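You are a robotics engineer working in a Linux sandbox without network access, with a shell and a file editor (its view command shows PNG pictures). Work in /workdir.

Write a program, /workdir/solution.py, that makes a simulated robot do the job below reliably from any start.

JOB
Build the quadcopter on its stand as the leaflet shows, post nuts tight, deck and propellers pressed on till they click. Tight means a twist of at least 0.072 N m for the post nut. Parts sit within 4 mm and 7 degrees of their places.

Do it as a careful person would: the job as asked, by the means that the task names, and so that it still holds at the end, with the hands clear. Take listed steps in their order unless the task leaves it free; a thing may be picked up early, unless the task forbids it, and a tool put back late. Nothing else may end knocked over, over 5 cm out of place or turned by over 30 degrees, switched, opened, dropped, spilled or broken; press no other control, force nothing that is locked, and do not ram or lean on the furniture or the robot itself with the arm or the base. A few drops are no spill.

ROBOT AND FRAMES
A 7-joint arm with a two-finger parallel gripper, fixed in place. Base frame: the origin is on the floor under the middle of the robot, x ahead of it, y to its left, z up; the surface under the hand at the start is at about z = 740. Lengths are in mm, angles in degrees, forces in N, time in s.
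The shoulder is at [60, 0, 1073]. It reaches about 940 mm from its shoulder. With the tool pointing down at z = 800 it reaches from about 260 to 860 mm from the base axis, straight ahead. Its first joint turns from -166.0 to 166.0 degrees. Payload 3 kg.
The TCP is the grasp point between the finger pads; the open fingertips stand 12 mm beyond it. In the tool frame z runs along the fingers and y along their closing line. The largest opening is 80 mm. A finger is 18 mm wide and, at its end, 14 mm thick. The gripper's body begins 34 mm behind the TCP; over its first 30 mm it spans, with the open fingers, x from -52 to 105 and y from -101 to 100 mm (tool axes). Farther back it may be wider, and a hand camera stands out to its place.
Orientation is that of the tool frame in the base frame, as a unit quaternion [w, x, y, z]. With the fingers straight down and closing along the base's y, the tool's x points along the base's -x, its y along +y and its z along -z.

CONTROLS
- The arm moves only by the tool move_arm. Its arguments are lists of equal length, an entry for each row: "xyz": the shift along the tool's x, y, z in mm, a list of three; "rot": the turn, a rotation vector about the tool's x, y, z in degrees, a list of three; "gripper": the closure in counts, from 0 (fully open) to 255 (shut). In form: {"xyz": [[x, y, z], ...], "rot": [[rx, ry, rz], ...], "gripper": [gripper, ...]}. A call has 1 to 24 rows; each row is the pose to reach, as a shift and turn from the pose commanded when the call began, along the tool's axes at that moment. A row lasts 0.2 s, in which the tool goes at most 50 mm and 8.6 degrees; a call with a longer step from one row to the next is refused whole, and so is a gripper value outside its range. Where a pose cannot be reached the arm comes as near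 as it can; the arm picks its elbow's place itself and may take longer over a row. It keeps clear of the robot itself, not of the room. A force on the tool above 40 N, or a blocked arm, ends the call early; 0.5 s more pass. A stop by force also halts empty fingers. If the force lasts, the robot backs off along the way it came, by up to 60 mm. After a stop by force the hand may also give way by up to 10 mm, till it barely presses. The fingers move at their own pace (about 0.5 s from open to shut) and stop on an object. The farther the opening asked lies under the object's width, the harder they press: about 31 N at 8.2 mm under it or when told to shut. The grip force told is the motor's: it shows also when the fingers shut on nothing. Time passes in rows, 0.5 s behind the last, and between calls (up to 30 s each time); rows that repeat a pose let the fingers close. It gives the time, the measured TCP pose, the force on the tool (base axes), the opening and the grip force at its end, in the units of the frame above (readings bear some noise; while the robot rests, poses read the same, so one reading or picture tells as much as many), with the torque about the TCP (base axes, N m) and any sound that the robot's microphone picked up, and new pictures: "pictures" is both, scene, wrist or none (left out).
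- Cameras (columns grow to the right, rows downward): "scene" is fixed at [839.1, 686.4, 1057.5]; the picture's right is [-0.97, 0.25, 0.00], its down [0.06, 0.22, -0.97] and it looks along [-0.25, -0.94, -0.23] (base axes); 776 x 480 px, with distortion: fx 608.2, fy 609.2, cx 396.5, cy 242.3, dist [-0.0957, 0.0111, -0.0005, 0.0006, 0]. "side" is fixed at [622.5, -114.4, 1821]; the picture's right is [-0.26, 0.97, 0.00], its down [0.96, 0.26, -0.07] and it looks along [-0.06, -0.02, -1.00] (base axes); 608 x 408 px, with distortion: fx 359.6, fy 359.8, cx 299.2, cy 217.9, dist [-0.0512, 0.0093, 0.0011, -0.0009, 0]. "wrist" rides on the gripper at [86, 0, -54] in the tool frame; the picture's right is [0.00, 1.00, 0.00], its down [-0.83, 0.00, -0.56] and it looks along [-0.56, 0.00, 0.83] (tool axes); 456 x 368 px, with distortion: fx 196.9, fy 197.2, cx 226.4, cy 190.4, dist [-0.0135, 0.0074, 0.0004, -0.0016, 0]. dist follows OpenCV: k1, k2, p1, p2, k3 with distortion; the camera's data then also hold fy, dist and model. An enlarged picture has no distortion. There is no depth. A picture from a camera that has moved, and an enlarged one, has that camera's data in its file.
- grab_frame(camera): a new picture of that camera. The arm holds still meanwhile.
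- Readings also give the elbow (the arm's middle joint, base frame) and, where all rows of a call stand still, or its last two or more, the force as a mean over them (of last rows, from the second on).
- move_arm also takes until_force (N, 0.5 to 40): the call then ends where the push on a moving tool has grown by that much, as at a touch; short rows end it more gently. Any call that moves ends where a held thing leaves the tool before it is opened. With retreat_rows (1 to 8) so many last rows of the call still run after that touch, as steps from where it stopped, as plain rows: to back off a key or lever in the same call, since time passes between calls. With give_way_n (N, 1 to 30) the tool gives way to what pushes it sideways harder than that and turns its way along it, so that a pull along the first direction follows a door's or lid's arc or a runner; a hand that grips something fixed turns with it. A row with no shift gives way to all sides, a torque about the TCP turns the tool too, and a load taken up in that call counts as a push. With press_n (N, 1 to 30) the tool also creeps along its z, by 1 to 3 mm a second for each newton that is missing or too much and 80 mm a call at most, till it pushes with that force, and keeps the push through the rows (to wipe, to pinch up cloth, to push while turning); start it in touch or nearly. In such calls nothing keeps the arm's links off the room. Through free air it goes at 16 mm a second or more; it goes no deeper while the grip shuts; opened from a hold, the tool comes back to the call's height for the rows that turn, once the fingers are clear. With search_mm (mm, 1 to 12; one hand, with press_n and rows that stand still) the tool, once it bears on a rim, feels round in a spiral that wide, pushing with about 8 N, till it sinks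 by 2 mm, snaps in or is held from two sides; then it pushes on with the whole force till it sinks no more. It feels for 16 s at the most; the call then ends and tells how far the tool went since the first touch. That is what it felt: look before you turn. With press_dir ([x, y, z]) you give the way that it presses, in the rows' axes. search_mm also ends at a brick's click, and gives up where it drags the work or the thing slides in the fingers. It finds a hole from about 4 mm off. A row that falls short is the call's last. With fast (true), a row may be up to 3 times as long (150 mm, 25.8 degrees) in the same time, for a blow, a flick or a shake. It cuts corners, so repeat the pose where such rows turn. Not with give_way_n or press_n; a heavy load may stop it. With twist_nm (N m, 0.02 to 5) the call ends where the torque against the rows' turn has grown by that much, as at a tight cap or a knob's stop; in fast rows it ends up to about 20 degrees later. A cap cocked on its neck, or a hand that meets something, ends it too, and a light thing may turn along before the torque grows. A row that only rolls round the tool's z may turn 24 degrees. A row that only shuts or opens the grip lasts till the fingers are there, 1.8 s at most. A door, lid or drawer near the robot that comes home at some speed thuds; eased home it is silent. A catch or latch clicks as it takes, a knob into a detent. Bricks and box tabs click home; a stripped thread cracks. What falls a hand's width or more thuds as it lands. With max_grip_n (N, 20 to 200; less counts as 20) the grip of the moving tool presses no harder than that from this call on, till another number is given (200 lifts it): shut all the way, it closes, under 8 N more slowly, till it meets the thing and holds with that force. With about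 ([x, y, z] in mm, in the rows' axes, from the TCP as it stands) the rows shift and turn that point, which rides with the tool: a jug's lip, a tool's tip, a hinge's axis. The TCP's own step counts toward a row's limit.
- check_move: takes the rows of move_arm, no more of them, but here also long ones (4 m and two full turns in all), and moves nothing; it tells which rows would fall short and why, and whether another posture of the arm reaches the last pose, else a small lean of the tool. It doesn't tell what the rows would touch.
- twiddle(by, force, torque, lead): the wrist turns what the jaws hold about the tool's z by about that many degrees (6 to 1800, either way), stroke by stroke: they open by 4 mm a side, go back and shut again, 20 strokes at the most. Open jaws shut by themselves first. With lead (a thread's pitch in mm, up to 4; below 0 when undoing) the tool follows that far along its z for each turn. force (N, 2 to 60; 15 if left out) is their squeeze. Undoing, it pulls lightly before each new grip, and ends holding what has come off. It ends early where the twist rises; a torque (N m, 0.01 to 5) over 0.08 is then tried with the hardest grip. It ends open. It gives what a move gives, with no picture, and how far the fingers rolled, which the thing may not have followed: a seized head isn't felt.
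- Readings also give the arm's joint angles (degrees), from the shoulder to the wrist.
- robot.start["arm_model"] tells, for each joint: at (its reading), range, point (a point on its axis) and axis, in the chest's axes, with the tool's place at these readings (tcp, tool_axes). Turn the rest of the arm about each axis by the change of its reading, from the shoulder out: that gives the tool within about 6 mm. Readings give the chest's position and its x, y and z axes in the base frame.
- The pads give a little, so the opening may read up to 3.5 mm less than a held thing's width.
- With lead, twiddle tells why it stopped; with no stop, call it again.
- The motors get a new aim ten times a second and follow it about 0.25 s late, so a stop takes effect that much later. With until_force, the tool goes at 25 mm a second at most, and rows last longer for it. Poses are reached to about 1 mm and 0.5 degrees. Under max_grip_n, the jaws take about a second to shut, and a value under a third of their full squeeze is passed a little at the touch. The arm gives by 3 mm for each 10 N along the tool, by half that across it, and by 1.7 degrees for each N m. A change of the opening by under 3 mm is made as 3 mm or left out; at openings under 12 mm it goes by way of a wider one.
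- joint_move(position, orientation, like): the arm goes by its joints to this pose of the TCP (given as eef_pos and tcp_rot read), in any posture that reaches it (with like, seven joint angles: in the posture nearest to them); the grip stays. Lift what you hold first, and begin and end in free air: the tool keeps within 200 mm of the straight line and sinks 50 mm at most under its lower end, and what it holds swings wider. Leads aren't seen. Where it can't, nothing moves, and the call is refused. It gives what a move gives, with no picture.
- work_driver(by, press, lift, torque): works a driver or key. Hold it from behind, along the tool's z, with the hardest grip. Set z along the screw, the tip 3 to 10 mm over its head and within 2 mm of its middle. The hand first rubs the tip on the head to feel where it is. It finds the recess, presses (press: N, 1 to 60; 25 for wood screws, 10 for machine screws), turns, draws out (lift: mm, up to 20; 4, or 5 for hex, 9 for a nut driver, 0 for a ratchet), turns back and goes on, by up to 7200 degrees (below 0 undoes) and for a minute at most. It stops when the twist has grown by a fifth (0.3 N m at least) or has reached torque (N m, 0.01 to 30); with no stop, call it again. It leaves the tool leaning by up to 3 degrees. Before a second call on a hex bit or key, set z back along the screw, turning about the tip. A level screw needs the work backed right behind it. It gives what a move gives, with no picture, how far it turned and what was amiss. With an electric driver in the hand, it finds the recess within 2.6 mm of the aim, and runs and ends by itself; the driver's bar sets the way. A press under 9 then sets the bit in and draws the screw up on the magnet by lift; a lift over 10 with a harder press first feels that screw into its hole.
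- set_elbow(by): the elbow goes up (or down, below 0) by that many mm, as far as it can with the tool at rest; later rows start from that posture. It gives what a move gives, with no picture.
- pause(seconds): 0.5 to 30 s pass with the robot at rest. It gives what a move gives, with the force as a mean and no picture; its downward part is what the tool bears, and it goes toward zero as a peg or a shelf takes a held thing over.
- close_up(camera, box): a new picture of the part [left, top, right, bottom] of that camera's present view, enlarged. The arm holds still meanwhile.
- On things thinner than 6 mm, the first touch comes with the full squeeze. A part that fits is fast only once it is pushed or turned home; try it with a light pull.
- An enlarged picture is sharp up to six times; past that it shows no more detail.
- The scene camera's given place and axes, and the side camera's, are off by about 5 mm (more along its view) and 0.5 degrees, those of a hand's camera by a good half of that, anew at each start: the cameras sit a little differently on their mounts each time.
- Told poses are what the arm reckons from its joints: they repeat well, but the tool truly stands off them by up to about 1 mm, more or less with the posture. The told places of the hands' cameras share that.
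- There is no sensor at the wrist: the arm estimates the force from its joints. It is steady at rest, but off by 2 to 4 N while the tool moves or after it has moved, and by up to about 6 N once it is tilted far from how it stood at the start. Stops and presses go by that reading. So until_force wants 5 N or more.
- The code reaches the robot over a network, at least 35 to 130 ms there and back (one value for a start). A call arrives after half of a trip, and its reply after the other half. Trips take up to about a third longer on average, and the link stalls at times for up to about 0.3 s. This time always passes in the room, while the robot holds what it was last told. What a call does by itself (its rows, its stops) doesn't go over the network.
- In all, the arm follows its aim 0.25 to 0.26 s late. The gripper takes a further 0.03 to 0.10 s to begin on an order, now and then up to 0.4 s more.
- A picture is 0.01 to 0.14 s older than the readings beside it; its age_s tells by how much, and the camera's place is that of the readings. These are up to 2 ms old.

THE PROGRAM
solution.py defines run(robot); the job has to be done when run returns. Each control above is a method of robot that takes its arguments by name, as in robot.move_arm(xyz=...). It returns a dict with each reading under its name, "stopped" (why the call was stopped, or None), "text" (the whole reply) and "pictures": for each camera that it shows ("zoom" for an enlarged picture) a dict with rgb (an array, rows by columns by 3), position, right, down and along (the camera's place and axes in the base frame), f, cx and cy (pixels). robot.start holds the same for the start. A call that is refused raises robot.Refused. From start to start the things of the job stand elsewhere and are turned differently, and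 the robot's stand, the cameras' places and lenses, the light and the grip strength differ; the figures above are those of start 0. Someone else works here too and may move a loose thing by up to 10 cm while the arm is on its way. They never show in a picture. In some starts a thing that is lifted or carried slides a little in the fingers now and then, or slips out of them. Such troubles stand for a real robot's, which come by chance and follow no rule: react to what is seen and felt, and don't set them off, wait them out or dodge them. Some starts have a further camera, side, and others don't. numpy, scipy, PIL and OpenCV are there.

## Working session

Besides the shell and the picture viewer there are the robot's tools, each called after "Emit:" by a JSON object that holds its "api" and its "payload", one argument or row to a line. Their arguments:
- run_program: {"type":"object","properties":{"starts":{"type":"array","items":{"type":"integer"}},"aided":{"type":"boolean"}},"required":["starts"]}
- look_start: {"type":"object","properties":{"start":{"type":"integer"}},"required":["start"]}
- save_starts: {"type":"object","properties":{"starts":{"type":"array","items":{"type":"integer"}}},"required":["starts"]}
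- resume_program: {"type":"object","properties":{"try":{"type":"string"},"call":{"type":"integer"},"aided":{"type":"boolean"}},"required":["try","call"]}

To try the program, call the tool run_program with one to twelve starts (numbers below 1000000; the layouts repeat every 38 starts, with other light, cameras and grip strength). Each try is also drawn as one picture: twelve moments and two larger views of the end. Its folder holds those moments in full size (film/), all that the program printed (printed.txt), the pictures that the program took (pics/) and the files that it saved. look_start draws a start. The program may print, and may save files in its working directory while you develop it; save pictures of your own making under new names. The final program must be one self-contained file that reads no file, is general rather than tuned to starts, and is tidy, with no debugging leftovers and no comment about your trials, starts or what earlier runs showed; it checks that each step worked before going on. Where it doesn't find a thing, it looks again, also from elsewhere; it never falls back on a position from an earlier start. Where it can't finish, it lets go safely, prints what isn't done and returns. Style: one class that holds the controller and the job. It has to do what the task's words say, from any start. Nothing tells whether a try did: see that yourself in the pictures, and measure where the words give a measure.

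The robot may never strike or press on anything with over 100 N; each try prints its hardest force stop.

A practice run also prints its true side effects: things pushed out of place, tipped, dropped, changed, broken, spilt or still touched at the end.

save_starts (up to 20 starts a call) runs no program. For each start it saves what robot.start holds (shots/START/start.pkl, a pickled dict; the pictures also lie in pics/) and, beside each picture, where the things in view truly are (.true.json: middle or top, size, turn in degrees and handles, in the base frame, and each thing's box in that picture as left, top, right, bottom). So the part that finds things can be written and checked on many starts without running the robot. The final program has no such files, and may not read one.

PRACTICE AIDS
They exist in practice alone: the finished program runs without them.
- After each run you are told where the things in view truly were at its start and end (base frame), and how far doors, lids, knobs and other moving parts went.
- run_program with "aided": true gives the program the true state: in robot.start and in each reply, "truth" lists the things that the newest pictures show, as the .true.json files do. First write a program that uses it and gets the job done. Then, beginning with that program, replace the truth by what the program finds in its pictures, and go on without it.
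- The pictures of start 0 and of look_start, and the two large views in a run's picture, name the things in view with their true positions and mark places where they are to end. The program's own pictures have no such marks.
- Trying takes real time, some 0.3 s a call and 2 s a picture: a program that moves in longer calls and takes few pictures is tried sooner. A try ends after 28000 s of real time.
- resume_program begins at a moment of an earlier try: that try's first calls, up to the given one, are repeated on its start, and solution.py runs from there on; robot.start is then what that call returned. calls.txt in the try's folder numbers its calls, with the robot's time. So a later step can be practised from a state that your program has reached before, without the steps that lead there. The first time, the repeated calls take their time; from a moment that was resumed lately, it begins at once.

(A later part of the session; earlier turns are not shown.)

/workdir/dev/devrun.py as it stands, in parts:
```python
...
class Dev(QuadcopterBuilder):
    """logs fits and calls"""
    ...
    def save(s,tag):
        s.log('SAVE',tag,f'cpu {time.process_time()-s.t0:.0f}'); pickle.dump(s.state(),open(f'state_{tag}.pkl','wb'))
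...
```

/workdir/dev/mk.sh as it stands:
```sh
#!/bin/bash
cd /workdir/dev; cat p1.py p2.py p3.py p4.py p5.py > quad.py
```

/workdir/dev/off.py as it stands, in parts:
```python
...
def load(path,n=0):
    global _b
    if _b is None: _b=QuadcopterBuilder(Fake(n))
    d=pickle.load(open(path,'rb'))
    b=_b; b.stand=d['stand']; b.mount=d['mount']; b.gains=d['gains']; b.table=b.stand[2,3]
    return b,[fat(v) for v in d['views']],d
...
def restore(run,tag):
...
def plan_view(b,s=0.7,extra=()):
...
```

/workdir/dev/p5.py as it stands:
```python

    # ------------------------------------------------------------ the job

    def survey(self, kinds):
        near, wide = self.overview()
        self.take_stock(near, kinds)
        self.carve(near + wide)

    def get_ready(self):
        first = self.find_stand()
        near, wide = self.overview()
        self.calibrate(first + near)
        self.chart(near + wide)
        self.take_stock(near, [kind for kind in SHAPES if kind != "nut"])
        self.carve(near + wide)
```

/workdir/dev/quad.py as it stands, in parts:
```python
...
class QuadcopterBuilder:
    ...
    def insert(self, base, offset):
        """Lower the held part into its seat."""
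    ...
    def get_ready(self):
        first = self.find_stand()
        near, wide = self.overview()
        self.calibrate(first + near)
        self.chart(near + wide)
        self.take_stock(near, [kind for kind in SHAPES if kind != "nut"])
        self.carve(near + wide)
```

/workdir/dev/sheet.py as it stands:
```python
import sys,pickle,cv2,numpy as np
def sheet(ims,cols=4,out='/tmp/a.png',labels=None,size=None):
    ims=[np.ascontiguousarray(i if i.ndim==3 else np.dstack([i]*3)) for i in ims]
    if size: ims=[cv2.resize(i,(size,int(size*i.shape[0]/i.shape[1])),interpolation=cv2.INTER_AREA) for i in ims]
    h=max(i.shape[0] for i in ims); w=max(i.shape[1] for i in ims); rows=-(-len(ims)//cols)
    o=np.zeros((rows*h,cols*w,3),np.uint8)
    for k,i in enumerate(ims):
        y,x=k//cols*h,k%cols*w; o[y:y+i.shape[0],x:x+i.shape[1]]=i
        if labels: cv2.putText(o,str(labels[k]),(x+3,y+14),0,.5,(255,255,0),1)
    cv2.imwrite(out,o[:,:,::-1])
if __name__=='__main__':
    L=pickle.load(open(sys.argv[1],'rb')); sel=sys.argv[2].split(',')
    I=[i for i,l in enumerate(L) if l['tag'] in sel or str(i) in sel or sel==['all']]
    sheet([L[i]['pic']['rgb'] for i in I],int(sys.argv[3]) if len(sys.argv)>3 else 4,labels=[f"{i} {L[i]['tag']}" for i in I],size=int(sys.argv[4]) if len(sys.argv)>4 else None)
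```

```bash
cd /workdir; cat dev/devrun.py dev/off.py dev/ov.py dev/lg.sh dev/ed.py; cat runs/011_start4/solution.py; ls runs | tail -20
```

```text
import sys,time,pickle,traceback
sys.path.insert(0,'/workdir/dev')
from quad import *
import quad
np.set_printoptions(precision=2,suppress=True,linewidth=200)
KEYS="mean force,joints allow a turn about the tool's z of,stopped,text,clock,eef_pos,tcp_rot,wrist_force,torque,gripper_width,grasp_force,joint angles,elbow,chest position,chest axes,pictures,truth,arm_model".split(",")
class Dev(QuadcopterBuilder):
    """logs fits and calls"""
    def __init__(s,robot):
        s.logf=open('log.txt','a'); s.n=0; s.pics=0; s.clock=0; s.last=None; s.t0=time.process_time()
        super().__init__(robot); s.n=0; s.truth=None
        class R:
            Refused=robot.Refused
            def __getattr__(_,name):
                def call(**k):
                    r=getattr(robot,name)(**k)
                    if name=='close_up': s.shot=r
                    if r.get('truth') is not None: s.truth=r['truth']
                    return r
                return call
        s.robot=R()
    def log(s,*a):
        print(f'[{s.n} t{s.clock:.0f}]',*a,file=s.logf,flush=True)
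    def note(s,r):
        s.n+=1; s.clock=r.get('clock',0); s.reply=r
        if r.get('stopped'): s.log('   stopped:',r['stopped'],'F',np.array(r['wrist_force']))
        for key in r:
            if key not in KEYS: s.log('   key:',key,r[key])
        return super().note(r)
    def shoot(s,*a,**k):
        b=s.tool; s.n+=1; s.view=super().shoot(*a,**k); d=step_of(inv(b)@s.tool)
        if np.abs(d).max()>0.25: s.log('    drift',d)
        return s.view
    def rel(s,T): 
        T=inv(s.stand)@T; return f'{T[:3,3]} yaw {yaw_of(T):.1f} tilt {slant_of(T[:3,2]):.1f}'
    def fit(s,model,T,views,*a,**k):
        r=super().fit(model,T,views,*a,**k); s.last=(model,r,views,a[2] if len(a)>2 else k.get('blockers',()))
        s.fits=getattr(s,'fits',[])+[s.last]; return r
    def snap(s,tag,T=None):
        c=[f for f in getattr(s,'fits',[]) if T is None or np.allclose(f[1][0],T,atol=1e-6)] or [s.last]
        model,(T,sh),views,bl=c[-1]; s.fits=[]; ims=[]
        for v in views[-2:]:
            im=np.clip(v['smooth'],0,255).astype(np.uint8)
            idx=s.visible(model,T,v,bl)
            for p in project(v,apply(inv(v['told']@s.mount)@T,model['points'][idx])): cv2.circle(im,(int(round(p[0])),int(round(p[1]))),0,(0,255,0),-1)
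            ims.append(im)
        s.pics+=1; cv2.imwrite(f'o{s.pics:03d}_{tag.replace(" ","_")}.jpg',np.hstack(ims)[:,:,::-1],[1,92]); return f'shown {sh:.2f} o{s.pics:03d}'
    def locate(s,t):
        s.fits=[]; before=s.middle(t)
        try: super().locate(t)
        finally:
            n=len(s.fits); s.log('locate',t['kind'],s.rel(t['pose']),f'moved {norm(s.middle(t)-before):.1f} fits {n}',s.snap('loc_'+t['kind'],t['pose']) if s.last else '')
    def true_off(s,t):
        m=s.middle(t); c=[x for x in s.truth or [] if x['name'].split()[-1]==t['kind'].split()[-1].replace('autopilot','board')]
        if not c: return ''
        x=min(c,key=lambda x:norm(x['centre']-m))
        return f"TRUE {np.round((x['centre']-m)@s.tool[:3,:3],1)} tilt {x['tilt']}" if norm(x['centre']-m)<40 else ''
    def check_held(s,*a,**k):
        s.fits=[]; b=s.held['pose']
        try: super().check_held(*a,**k)
        finally:
            n=len(s.fits)
            if n: s.keep('held',s.view,kind=s.held['kind'],before=b,after=s.held['pose'])
            s.log('  held',s.held['kind'],'w',s.width,'d',step_of(s.held['pose']@inv(b))[3:],'dp',s.held['pose'][:3,3]-b[:3,3],'fits',n,s.snap('held',s.tool@s.held['pose']) if n else '',s.true_off({**s.held,'pose':s.tool@s.held['pose']}))
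    def remeasure(s,base,views):
        b=base['pose']
        try: super().remeasure(base,views)
        finally: s.log('  base',base['kind'],step_of(inv(b)@base['pose']),s.snap('base'))
    def grasp(s,t,g,w,o):
        s.log('grasp',t['kind'],'grip',g[:3,3],f'yaw {yaw_of(g):.0f} lean {slant_of(g[:3,2]):.0f} w {w} o {o}')
        super().grasp(t,g,w,o)
    def descend(s,goal,*a,**k):
        r=super().descend(goal,*a,**k); s.log('  descend left',round(r,2),'err',step_of(inv(goal)@s.tool),'F',s.force); return r
    def set_down(s,*a,**k):
        t=super().set_down(*a,**k); s.log('set down',t['kind'],s.rel(t['pose'])); return t
    def inspect(s,t,seat):
        r=super().inspect(t,seat); s.log('inspect',t['kind'],r[0],s.snap('insp',t['pose']),s.true_off(t)); return r
    def state(s): return {k:getattr(s,k) for k in ('stand','table','scenery','regions','leaflet','loose','built','held','mount','gains','opening','eye')}
    def save(s,tag):
        s.log('SAVE',tag,f'cpu {time.process_time()-s.t0:.0f}'); pickle.dump(s.state(),open(f'state_{tag}.pkl','wb'))
def _keep(s,tag,v,**k):
    import pickle
    d=dict(tag=tag,n=s.n,rgb=s.shot['pictures']['zoom']['rgb'],told=v['told'],f=v['f'],centre=v['centre'],tool=v['tool'],width=v['width'],mount=s.mount,gains=s.gains,truth=s.truth,**k)
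    with open('held.pkl','ab') as f: pickle.dump(d,f)
Dev.keep=_keep
_fp=Dev.fit_pads
def fit_pads(s,v,g):
    s.fits=[]; r=_fp(s,v,g); s.log('pads',r,round(max(f[1][1] for f in s.fits),2),'mount',step_of(s.mount),'table',round(s.stand[2,3],2)); return r
Dev.fit_pads=fit_pads
import sys,pickle,json,numpy as np,cv2
sys.path.insert(0,'/workdir/dev')
from quad import *
from sheet import sheet
class Fake:
    def __init__(s,n=0):
        s.start=pickle.load(open(f'/workdir/shots/{n}/start.pkl','rb'))
def fat(v):
    v=dict(v); v['smooth']=v['smooth'].astype(np.float32); v['tone']=np.log(v['smooth']+25); v['masks']={}; return v
_b=None
def load(path,n=0):
    global _b
    if _b is None: _b=QuadcopterBuilder(Fake(n))
    d=pickle.load(open(path,'rb'))
    b=_b; b.stand=d['stand']; b.mount=d['mount']; b.gains=d['gains']; b.table=b.stand[2,3]
    return b,[fat(v) for v in d['views']],d
def img(v,g=1): return np.clip(v['smooth']*g,0,255).astype(np.uint8)
def draw(b,im,v,model,T,col=(255,0,255),s=1):
    idx=b.visible(model,T,v)
    px=project(v,apply(inv(v['told']@b.mount)@T,model['points'][idx]))
    for p in px: cv2.circle(im,(int(round((p[0]+.5)*s-.5)),int(round((p[1]+.5)*s-.5))),0,col,-1)
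    return im
def mosaic(b,vs,s=0.6,X=(300,-480),Y=(-620,620),z=0):
    xs=np.arange(X[0],X[1],-1/s)[::-1]; ys=np.arange(Y[0],Y[1],1/s)
    gx,gy=np.meshgrid(xs,ys,indexing='ij')
    P=apply(b.stand,np.c_[gx.ravel(),gy.ravel(),np.full(gx.size,z)])
    out=np.zeros((gx.size,3),np.uint8); best=np.full(gx.size,1e9)
    for v in vs:
        cam=v['told']@b.mount
        px=project(v,apply(inv(cam),P)).astype(np.float32)
        ok=(px>1).all(1)&(px[:,0]<454)&(px[:,1]<371)
        d=norm(P[:,:2]-cam[:2,3],axis=1); m=ok&(d<best)
        im=cv2.remap(img(v,b.gains),px.reshape(*gx.shape,2),None,cv2.INTER_LINEAR).reshape(-1,3)
        out[m]=im[m]; best[m]=d[m]
    return out.reshape(*gx.shape,3)
import glob
K={'frame plate':'plate','red motor arm':'red arm','black motor arm':'black arm','power board':'power board','autopilot board':'autopilot','flight camera':'camera','small battery':'battery','post nut':'nut','battery deck':'deck','orange propeller':'orange propeller','white propeller':'white propeller'}
def truth(n):
    T={}
    for f in glob.glob(f'/workdir/shots/{n}/pics/*.true.json'):
        for t in json.load(open(f))['things']: T[tuple(t['centre'])]=t
    return [dict(t,kind=K[t['name']]) for t in T.values()]
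def mid(b,kind,T):
    c=b.models[kind]['corners']; return apply(T,(c.min(0)+c.max(0))/2)
def world(b,vs,s=0.52):
    im=mosaic(b,vs,s).copy()
    def put(P,col):
        q=apply(inv(b.stand),P)
        for p,c in zip(q,col): cv2.circle(im,(int((p[1]+620)*s),int((p[0]+480)*s)),0,tuple(int(x) for x in c),-1)
    S=b.scenery[np.argsort(b.scenery[:,2])]
    put(S,cv2.applyColorMap(np.clip((S[:,2]-740)*3.5,0,255).astype(np.uint8),cv2.COLORMAP_TURBO)[:,0,::-1])
    for t in b.loose:
        P=b.cloud(t)[::4]; put(P,[(0,255,0)]*len(P))
        p=apply(inv(b.stand),t['pose'][:3,3]); cv2.putText(im,t['kind'][:3],(int((p[1]+620)*s)+6,int((p[0]+480)*s)-6),0,.35,(255,255,255),1)
    return im
def builder():
    global _b
    if _b is None: _b=QuadcopterBuilder(Fake(0))
    return _b
def helds(run):
    L=[]
    with open(f'/workdir/runs/{run}/held.pkl','rb') as f:
        while True:
            try: d=pickle.load(f)
            except EOFError: return L
            d['smooth']=cv2.GaussianBlur(d['rgb'].astype(np.float32),(0,0),0.7); d['tone']=np.log(d['smooth']+25); d['masks']={}; d['held']=[]; L.append(d)
def restore(run,tag):
    b=builder(); b.__dict__.update(pickle.load(open(f'/workdir/runs/{run}/state_{tag}.pkl','rb')))
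    n=int(run.split('start')[1])
    try:
        s=pickle.load(open(f'/workdir/shots/{n}/start.pkl','rb')); arm=s['arm_model']
        b.arm={k:np.array(arm[k],float) for k in ('at','range','point','axis')}; b.arm['axis']/=norm(b.arm['axis'],axis=1)[:,None]; b.arm['point']+=s['chest position']
        b.arm['tool']=b.frame(np.add(arm['tcp'],s['chest position']),arm['tool_axes']); b.shoulder=b.arm['point'][0]; b.note(s)
    except FileNotFoundError: pass
    return b
def plan_view(b,s=0.7,extra=()):
    im=np.full((int(800*s),int(1240*s),3),40,np.uint8)
    def px(P): q=apply(inv(b.stand),P); return np.c_[(q[:,1]+620)*s,(q[:,0]+480)*s].astype(int)
    for key,col in (('table',(110,90,50)),('mat',(70,90,110))):
        for p in px(apply(b.stand,GRID[b.regions[key]])): cv2.circle(im,tuple(p),2,col,-1)
    S=b.scenery[np.argsort(b.scenery[:,2])]
    for p,c in zip(px(S),cv2.applyColorMap(np.clip((S[:,2]-740)*3.5,0,255).astype(np.uint8),cv2.COLORMAP_TURBO)[:,0,::-1]): cv2.circle(im,tuple(p),1,c.tolist(),-1)
    for t in b.loose+b.built+[{'kind':'stand','pose':b.stand}]:
        for p in px(b.cloud(t)): cv2.circle(im,tuple(p),0,(0,255,0),-1)
        p=px(t['pose'][None,:3,3])[0]; cv2.putText(im,t['kind'][:3],(p[0]+6,p[1]-6),0,.4,(255,255,255),1)
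    for p in px(np.array(extra).reshape(-1,3)): cv2.circle(im,tuple(p),3,(255,0,255),-1)
    c=px(b.shoulder[None])[0]
    for r in (295,790): cv2.circle(im,tuple(c),int(r*s),(200,200,200),1)
    return im
import sys,glob,cv2,numpy as np
from sheet import sheet
# ov.py RUN:1,2 RUN2:5 [cols size]
ims=[];L=[]; a=sys.argv[1:]
for spec in [x for x in a if ':' in x]:
    d,ks=spec.split(':')
    for k in ks.split(','):
        for f in sorted(glob.glob(f'/workdir/runs/{d}/o{int(k):03d}_*.jpg')):
            im=cv2.imread(f)[:,:,::-1]
            for j in range(im.shape[1]//456): ims.append(im[:,j*456:(j+1)*456]); L.append(d[-3:]+' '+f.split('/')[-1][:-4])
r=[int(x) for x in a if ':' not in x]
sheet(ims,r[0] if r else 4,labels=L,size=r[1] if len(r)>1 else None)
#!/bin/bash
# lg.sh RUN : filtered log
grep -v "key: joints\|key: mean\|key: stopped\|drift\|SAVE\|^  File\|^    [a-z~^]\|^ *~*\^*~*$" /workdir/runs/$1/log.txt | cut -c1-${2:-185}
def sub(f,a,b):
    f='/workdir/dev/'+f; s=open(f).read(); assert s.count(a)==1,(f,a,s.count(a)); open(f,'w').write(s.replace(a,b))
def method(f,name,new):
    import re
    f='/workdir/dev/'+f; s=open(f).read(); a=s.index(f'    def {name}(')
    m=re.search(r'\n\n(    def |    @|    # ---|\Z)',s[a:]); b=a+m.start()+1 if m else len(s)
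    open(f,'w').write(s[:a]+new.strip('\n')+'\n'+s[b:] if new else s[:a]+s[b+1:])
import sys; sys.path.insert(0,'/workdir/dev')
from devrun import *
def run(robot):
    b=Dev(robot)
    b.get_ready(); b.save('ready'); b.log(len(b.loose))
    stand={'kind':'stand','pose':b.stand}
    def step(kind,seats,then=None):
        for k in range(3):
            try:
                base,off=b.fetch(kind,seats)
                break
            except Setback as e:
                b.log('SETBACK',e)
                if b.held or k==2: raise
        b.insert(base,off)
        if then: then(base,off)
        t=b.let_go(2)
        b.inspect(t,base['pose']@off); b.built.append(t); b.save(str(len(b.built))); return t
    def left(base,off): return step_of(inv(base['pose']@off)@b.tool@b.held['pose'])
    def screw(base,off):
        b.save('nut')
        for k in range(3):
            r=b.note(robot.twiddle(by=1800,lead=0.7,torque=0.1)); b.log('TW',r['text'][:900],left(base,off))
            b.opening=b.width
            b.shoot(b.tool[:3,3],30)
            if 'tight' in r['text'] or 'rose' in r['text']: break
    def press(base,off):
        b.log('before press',left(base,off))
        r=b.rows([np.zeros(6)]*10,press_n=25); b.log('PR',r['text'][:700],left(base,off))
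        b.rows([np.array([0,0,-7.,0,0,0])]*2); b.log('relief',b.force,left(base,off))
    try:
        plate=step('plate',[(stand,pose(z=19.3))]); arms={}
        for kind,yaw in (('red arm',45),('red arm',315),('black arm',135),('black arm',225)):
            arms[yaw]=step(kind,[(plate,pose(yaw=yaw)@pose(58.15,0,3))])
        step('power board',[(plate,pose(z=7.2,yaw=y)) for y in QUARTERS])
        for yaw in QUARTERS:
            step('nut',[(plate,pose(yaw=yaw)@pose(20,20,10.2,y)) for y in range(0,360,45)],screw)
        step('camera',[(plate,pose(48,0,3))])
        step('autopilot',[(plate,pose(z=26.2))])
        deck=step('deck',[(plate,pose(z=33,yaw=y)) for y in ENDS],press)
        step('battery',[(deck,pose(z=3.5,yaw=y)) for y in ENDS])
        for yaw,kind in ((45,'white'),(225,'white'),(135,'orange'),(315,'orange')):
            step(kind+' propeller',[(arms[yaw],pose(54.9,0,21.8,y)) for y in ENDS],press)
    except Exception as e:
        b.log(traceback.format_exc()); print(repr(e))
009_start7
010_start1
010_start2
010_start4
010_start7
011_start1
011_start2
011_start4
011_start7
012_start2
013_start0
013_start1
013_start10
013_start11
013_start2
013_start3
013_start5
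013_start6
013_start8
013_start9
```

```bash
cd /workdir; ls runs/013_start1 | head -20; ls runs/013_start1/film runs/013_start1/pics | head -50; dev/py - <<'E'
from off import *
import glob
ims=[cv2.imread(f)[:,:,::-1] for f in [f'/workdir/shots/{n}/pics/000_scene.png' for n in (1,3)]]
b=restore('013_start1','ready'); a=plan_view(b,0.626)
b=restore('013_start3','ready'); c=plan_view(b,0.626)
im=np.vstack([np.hstack(ims),np.hstack([a[:,:776],c[:,:776]])])
cv2.imwrite('/tmp/a.png',im[:,:,::-1])
E
```

```text
calls.txt
film
film.png
log.txt
o001_pads.jpg
o002_pads.jpg
o003_pads.jpg
pics
printed.txt
solution.py
state_ready.pkl
v.pkl
runs/013_start1/film:
00_0s.png
01_7s.png
02_13s.png
03_18s.png
04_24s.png
05_29s.png
06_35s.png
07_40s.png
08_46s.png
09_52s.png
10_58s.png
11_60s.png

runs/013_start1/pics:
000_scene.json
000_scene.png
000_side.json
000_side.png
000_wrist.json
000_wrist.png
004_zoom.json
004_zoom.png
008_zoom.json
008_zoom.png
013_zoom.json
013_zoom.png
014_zoom.json
014_zoom.png
019_zoom.json
019_zoom.png
020_zoom.json
020_zoom.png
023_zoom.json
023_zoom.png
024_zoom.json
024_zoom.png
029_zoom.json
029_zoom.png
030_zoom.json
030_zoom.png
034_zoom.json
034_zoom.png
035_zoom.json
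035_zoom.png
039_zoom.json
039_zoom.png
040_zoom.json
040_zoom.png
045_zoom.json
```

View /tmp/a.png

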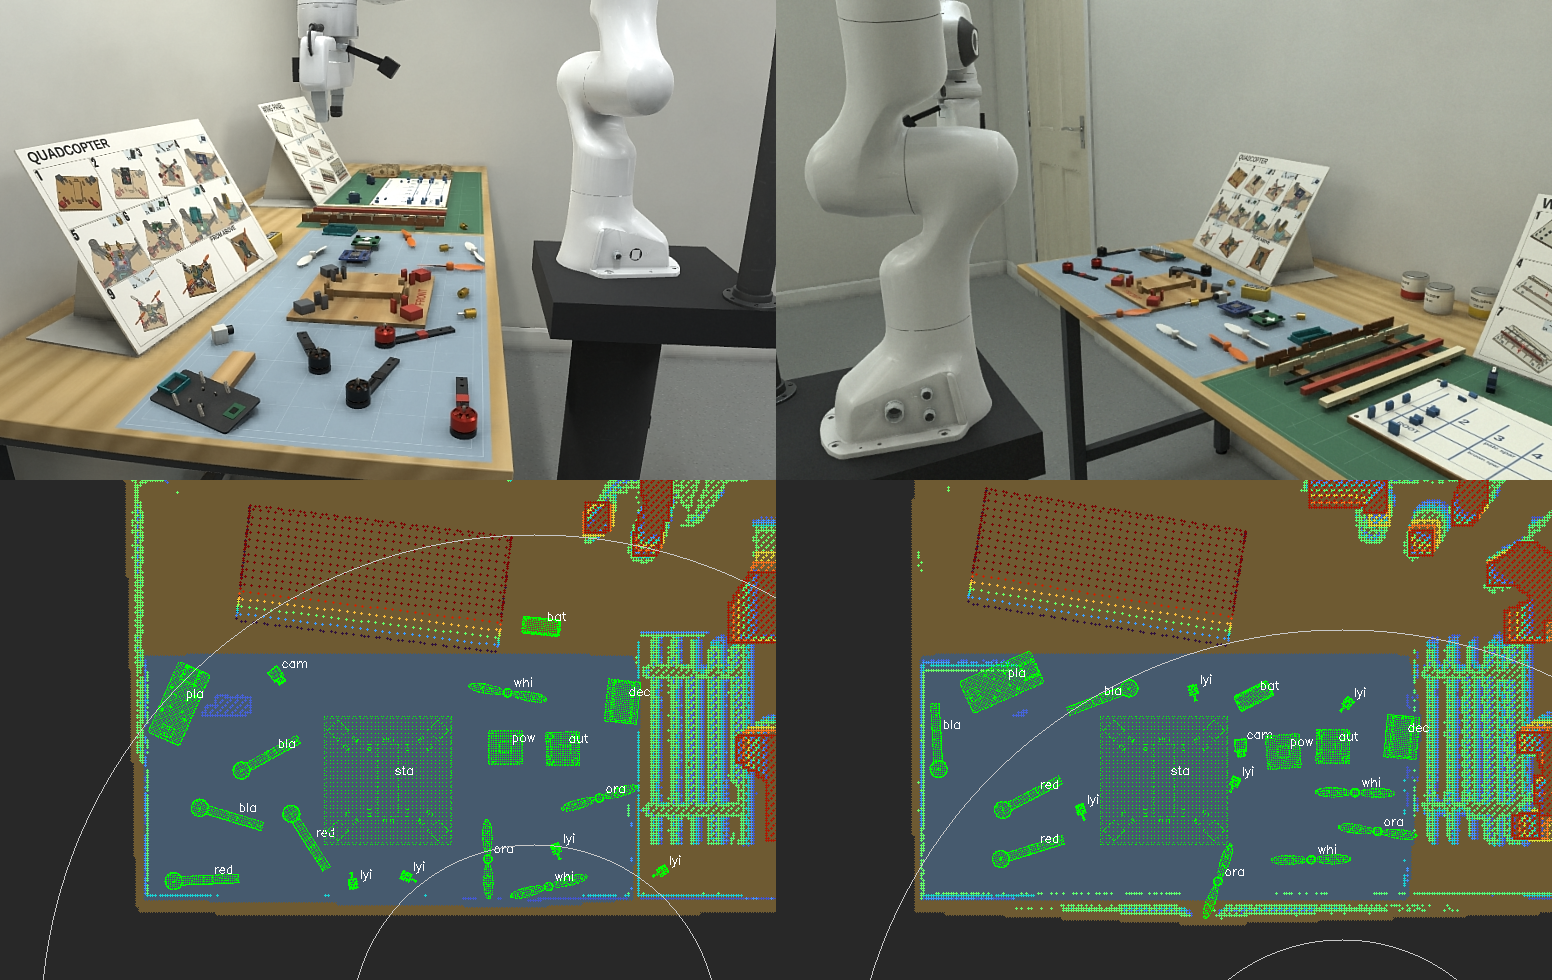

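```bash
cd /workdir; cat runs/013_start1/solution.py; ls runs/008_start1 | head; dev/py - <<'E'
import pickle
d=pickle.load(open('/workdir/runs/013_start1/v.pkl','rb'))
print(type(d), d.keys() if isinstance(d,dict) else len(d))
d=pickle.load(open('/workdir/runs/008_start1/'+[f for f in __import__('os').listdir('/workdir/runs/008_start1') if f.endswith('pkl')][0],'rb'))
print(d.keys(), len(d['views']), [round(v['f']) for v in d['views']], d['views'][0].keys())
E
ls -d runs/008*
```

```text
import sys; sys.path.insert(0,'/workdir/dev')
from devrun import *
def run(robot):
    b=Dev(robot)
    b.get_ready(); b.save('ready'); b.log(len(b.loose),b.table,step_of(b.eye))
    pickle.dump(b.view,open('v.pkl','wb'))
calls.txt
film
film.png
pics
printed.txt
solution.py
survey.pkl
<class 'dict'> dict_keys(['smooth', 'tone', 'told', 'f', 'masks', 'centre', 'tool', 'reading', 'width', 'held'])
dict_keys(['views', 'stand', 'mount', 'gains']) 7 [360, 312, 312, 311, 312, 313, 282] dict_keys(['smooth', 'told', 'f', 'centre', 'tool', 'width'])
runs/008_start0
runs/008_start1
runs/008_start10
runs/008_start11
runs/008_start2
runs/008_start3
runs/008_start4
runs/008_start5
runs/008_start6
runs/008_start7
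runs/008_start8
runs/008_start9
```

```bash
cd /workdir; cat > solution.py <<'E'
import sys; sys.path.insert(0,'/workdir/dev')
from devrun import *
def run(robot):
    b=Dev(robot)
    c=b.carve
    def carve(views):
        pickle.dump([{k:(v[k].astype(np.float16) if k=='smooth' else v[k]) for k in v if k not in('masks','tone')} for v in views],open('views.pkl','wb')); c(views)
    b.carve=carve
    b.get_ready(); b.save('ready'); print(len(b.loose),round(b.table,2))
E
dev/mk.sh
```

```text
(no output)
```

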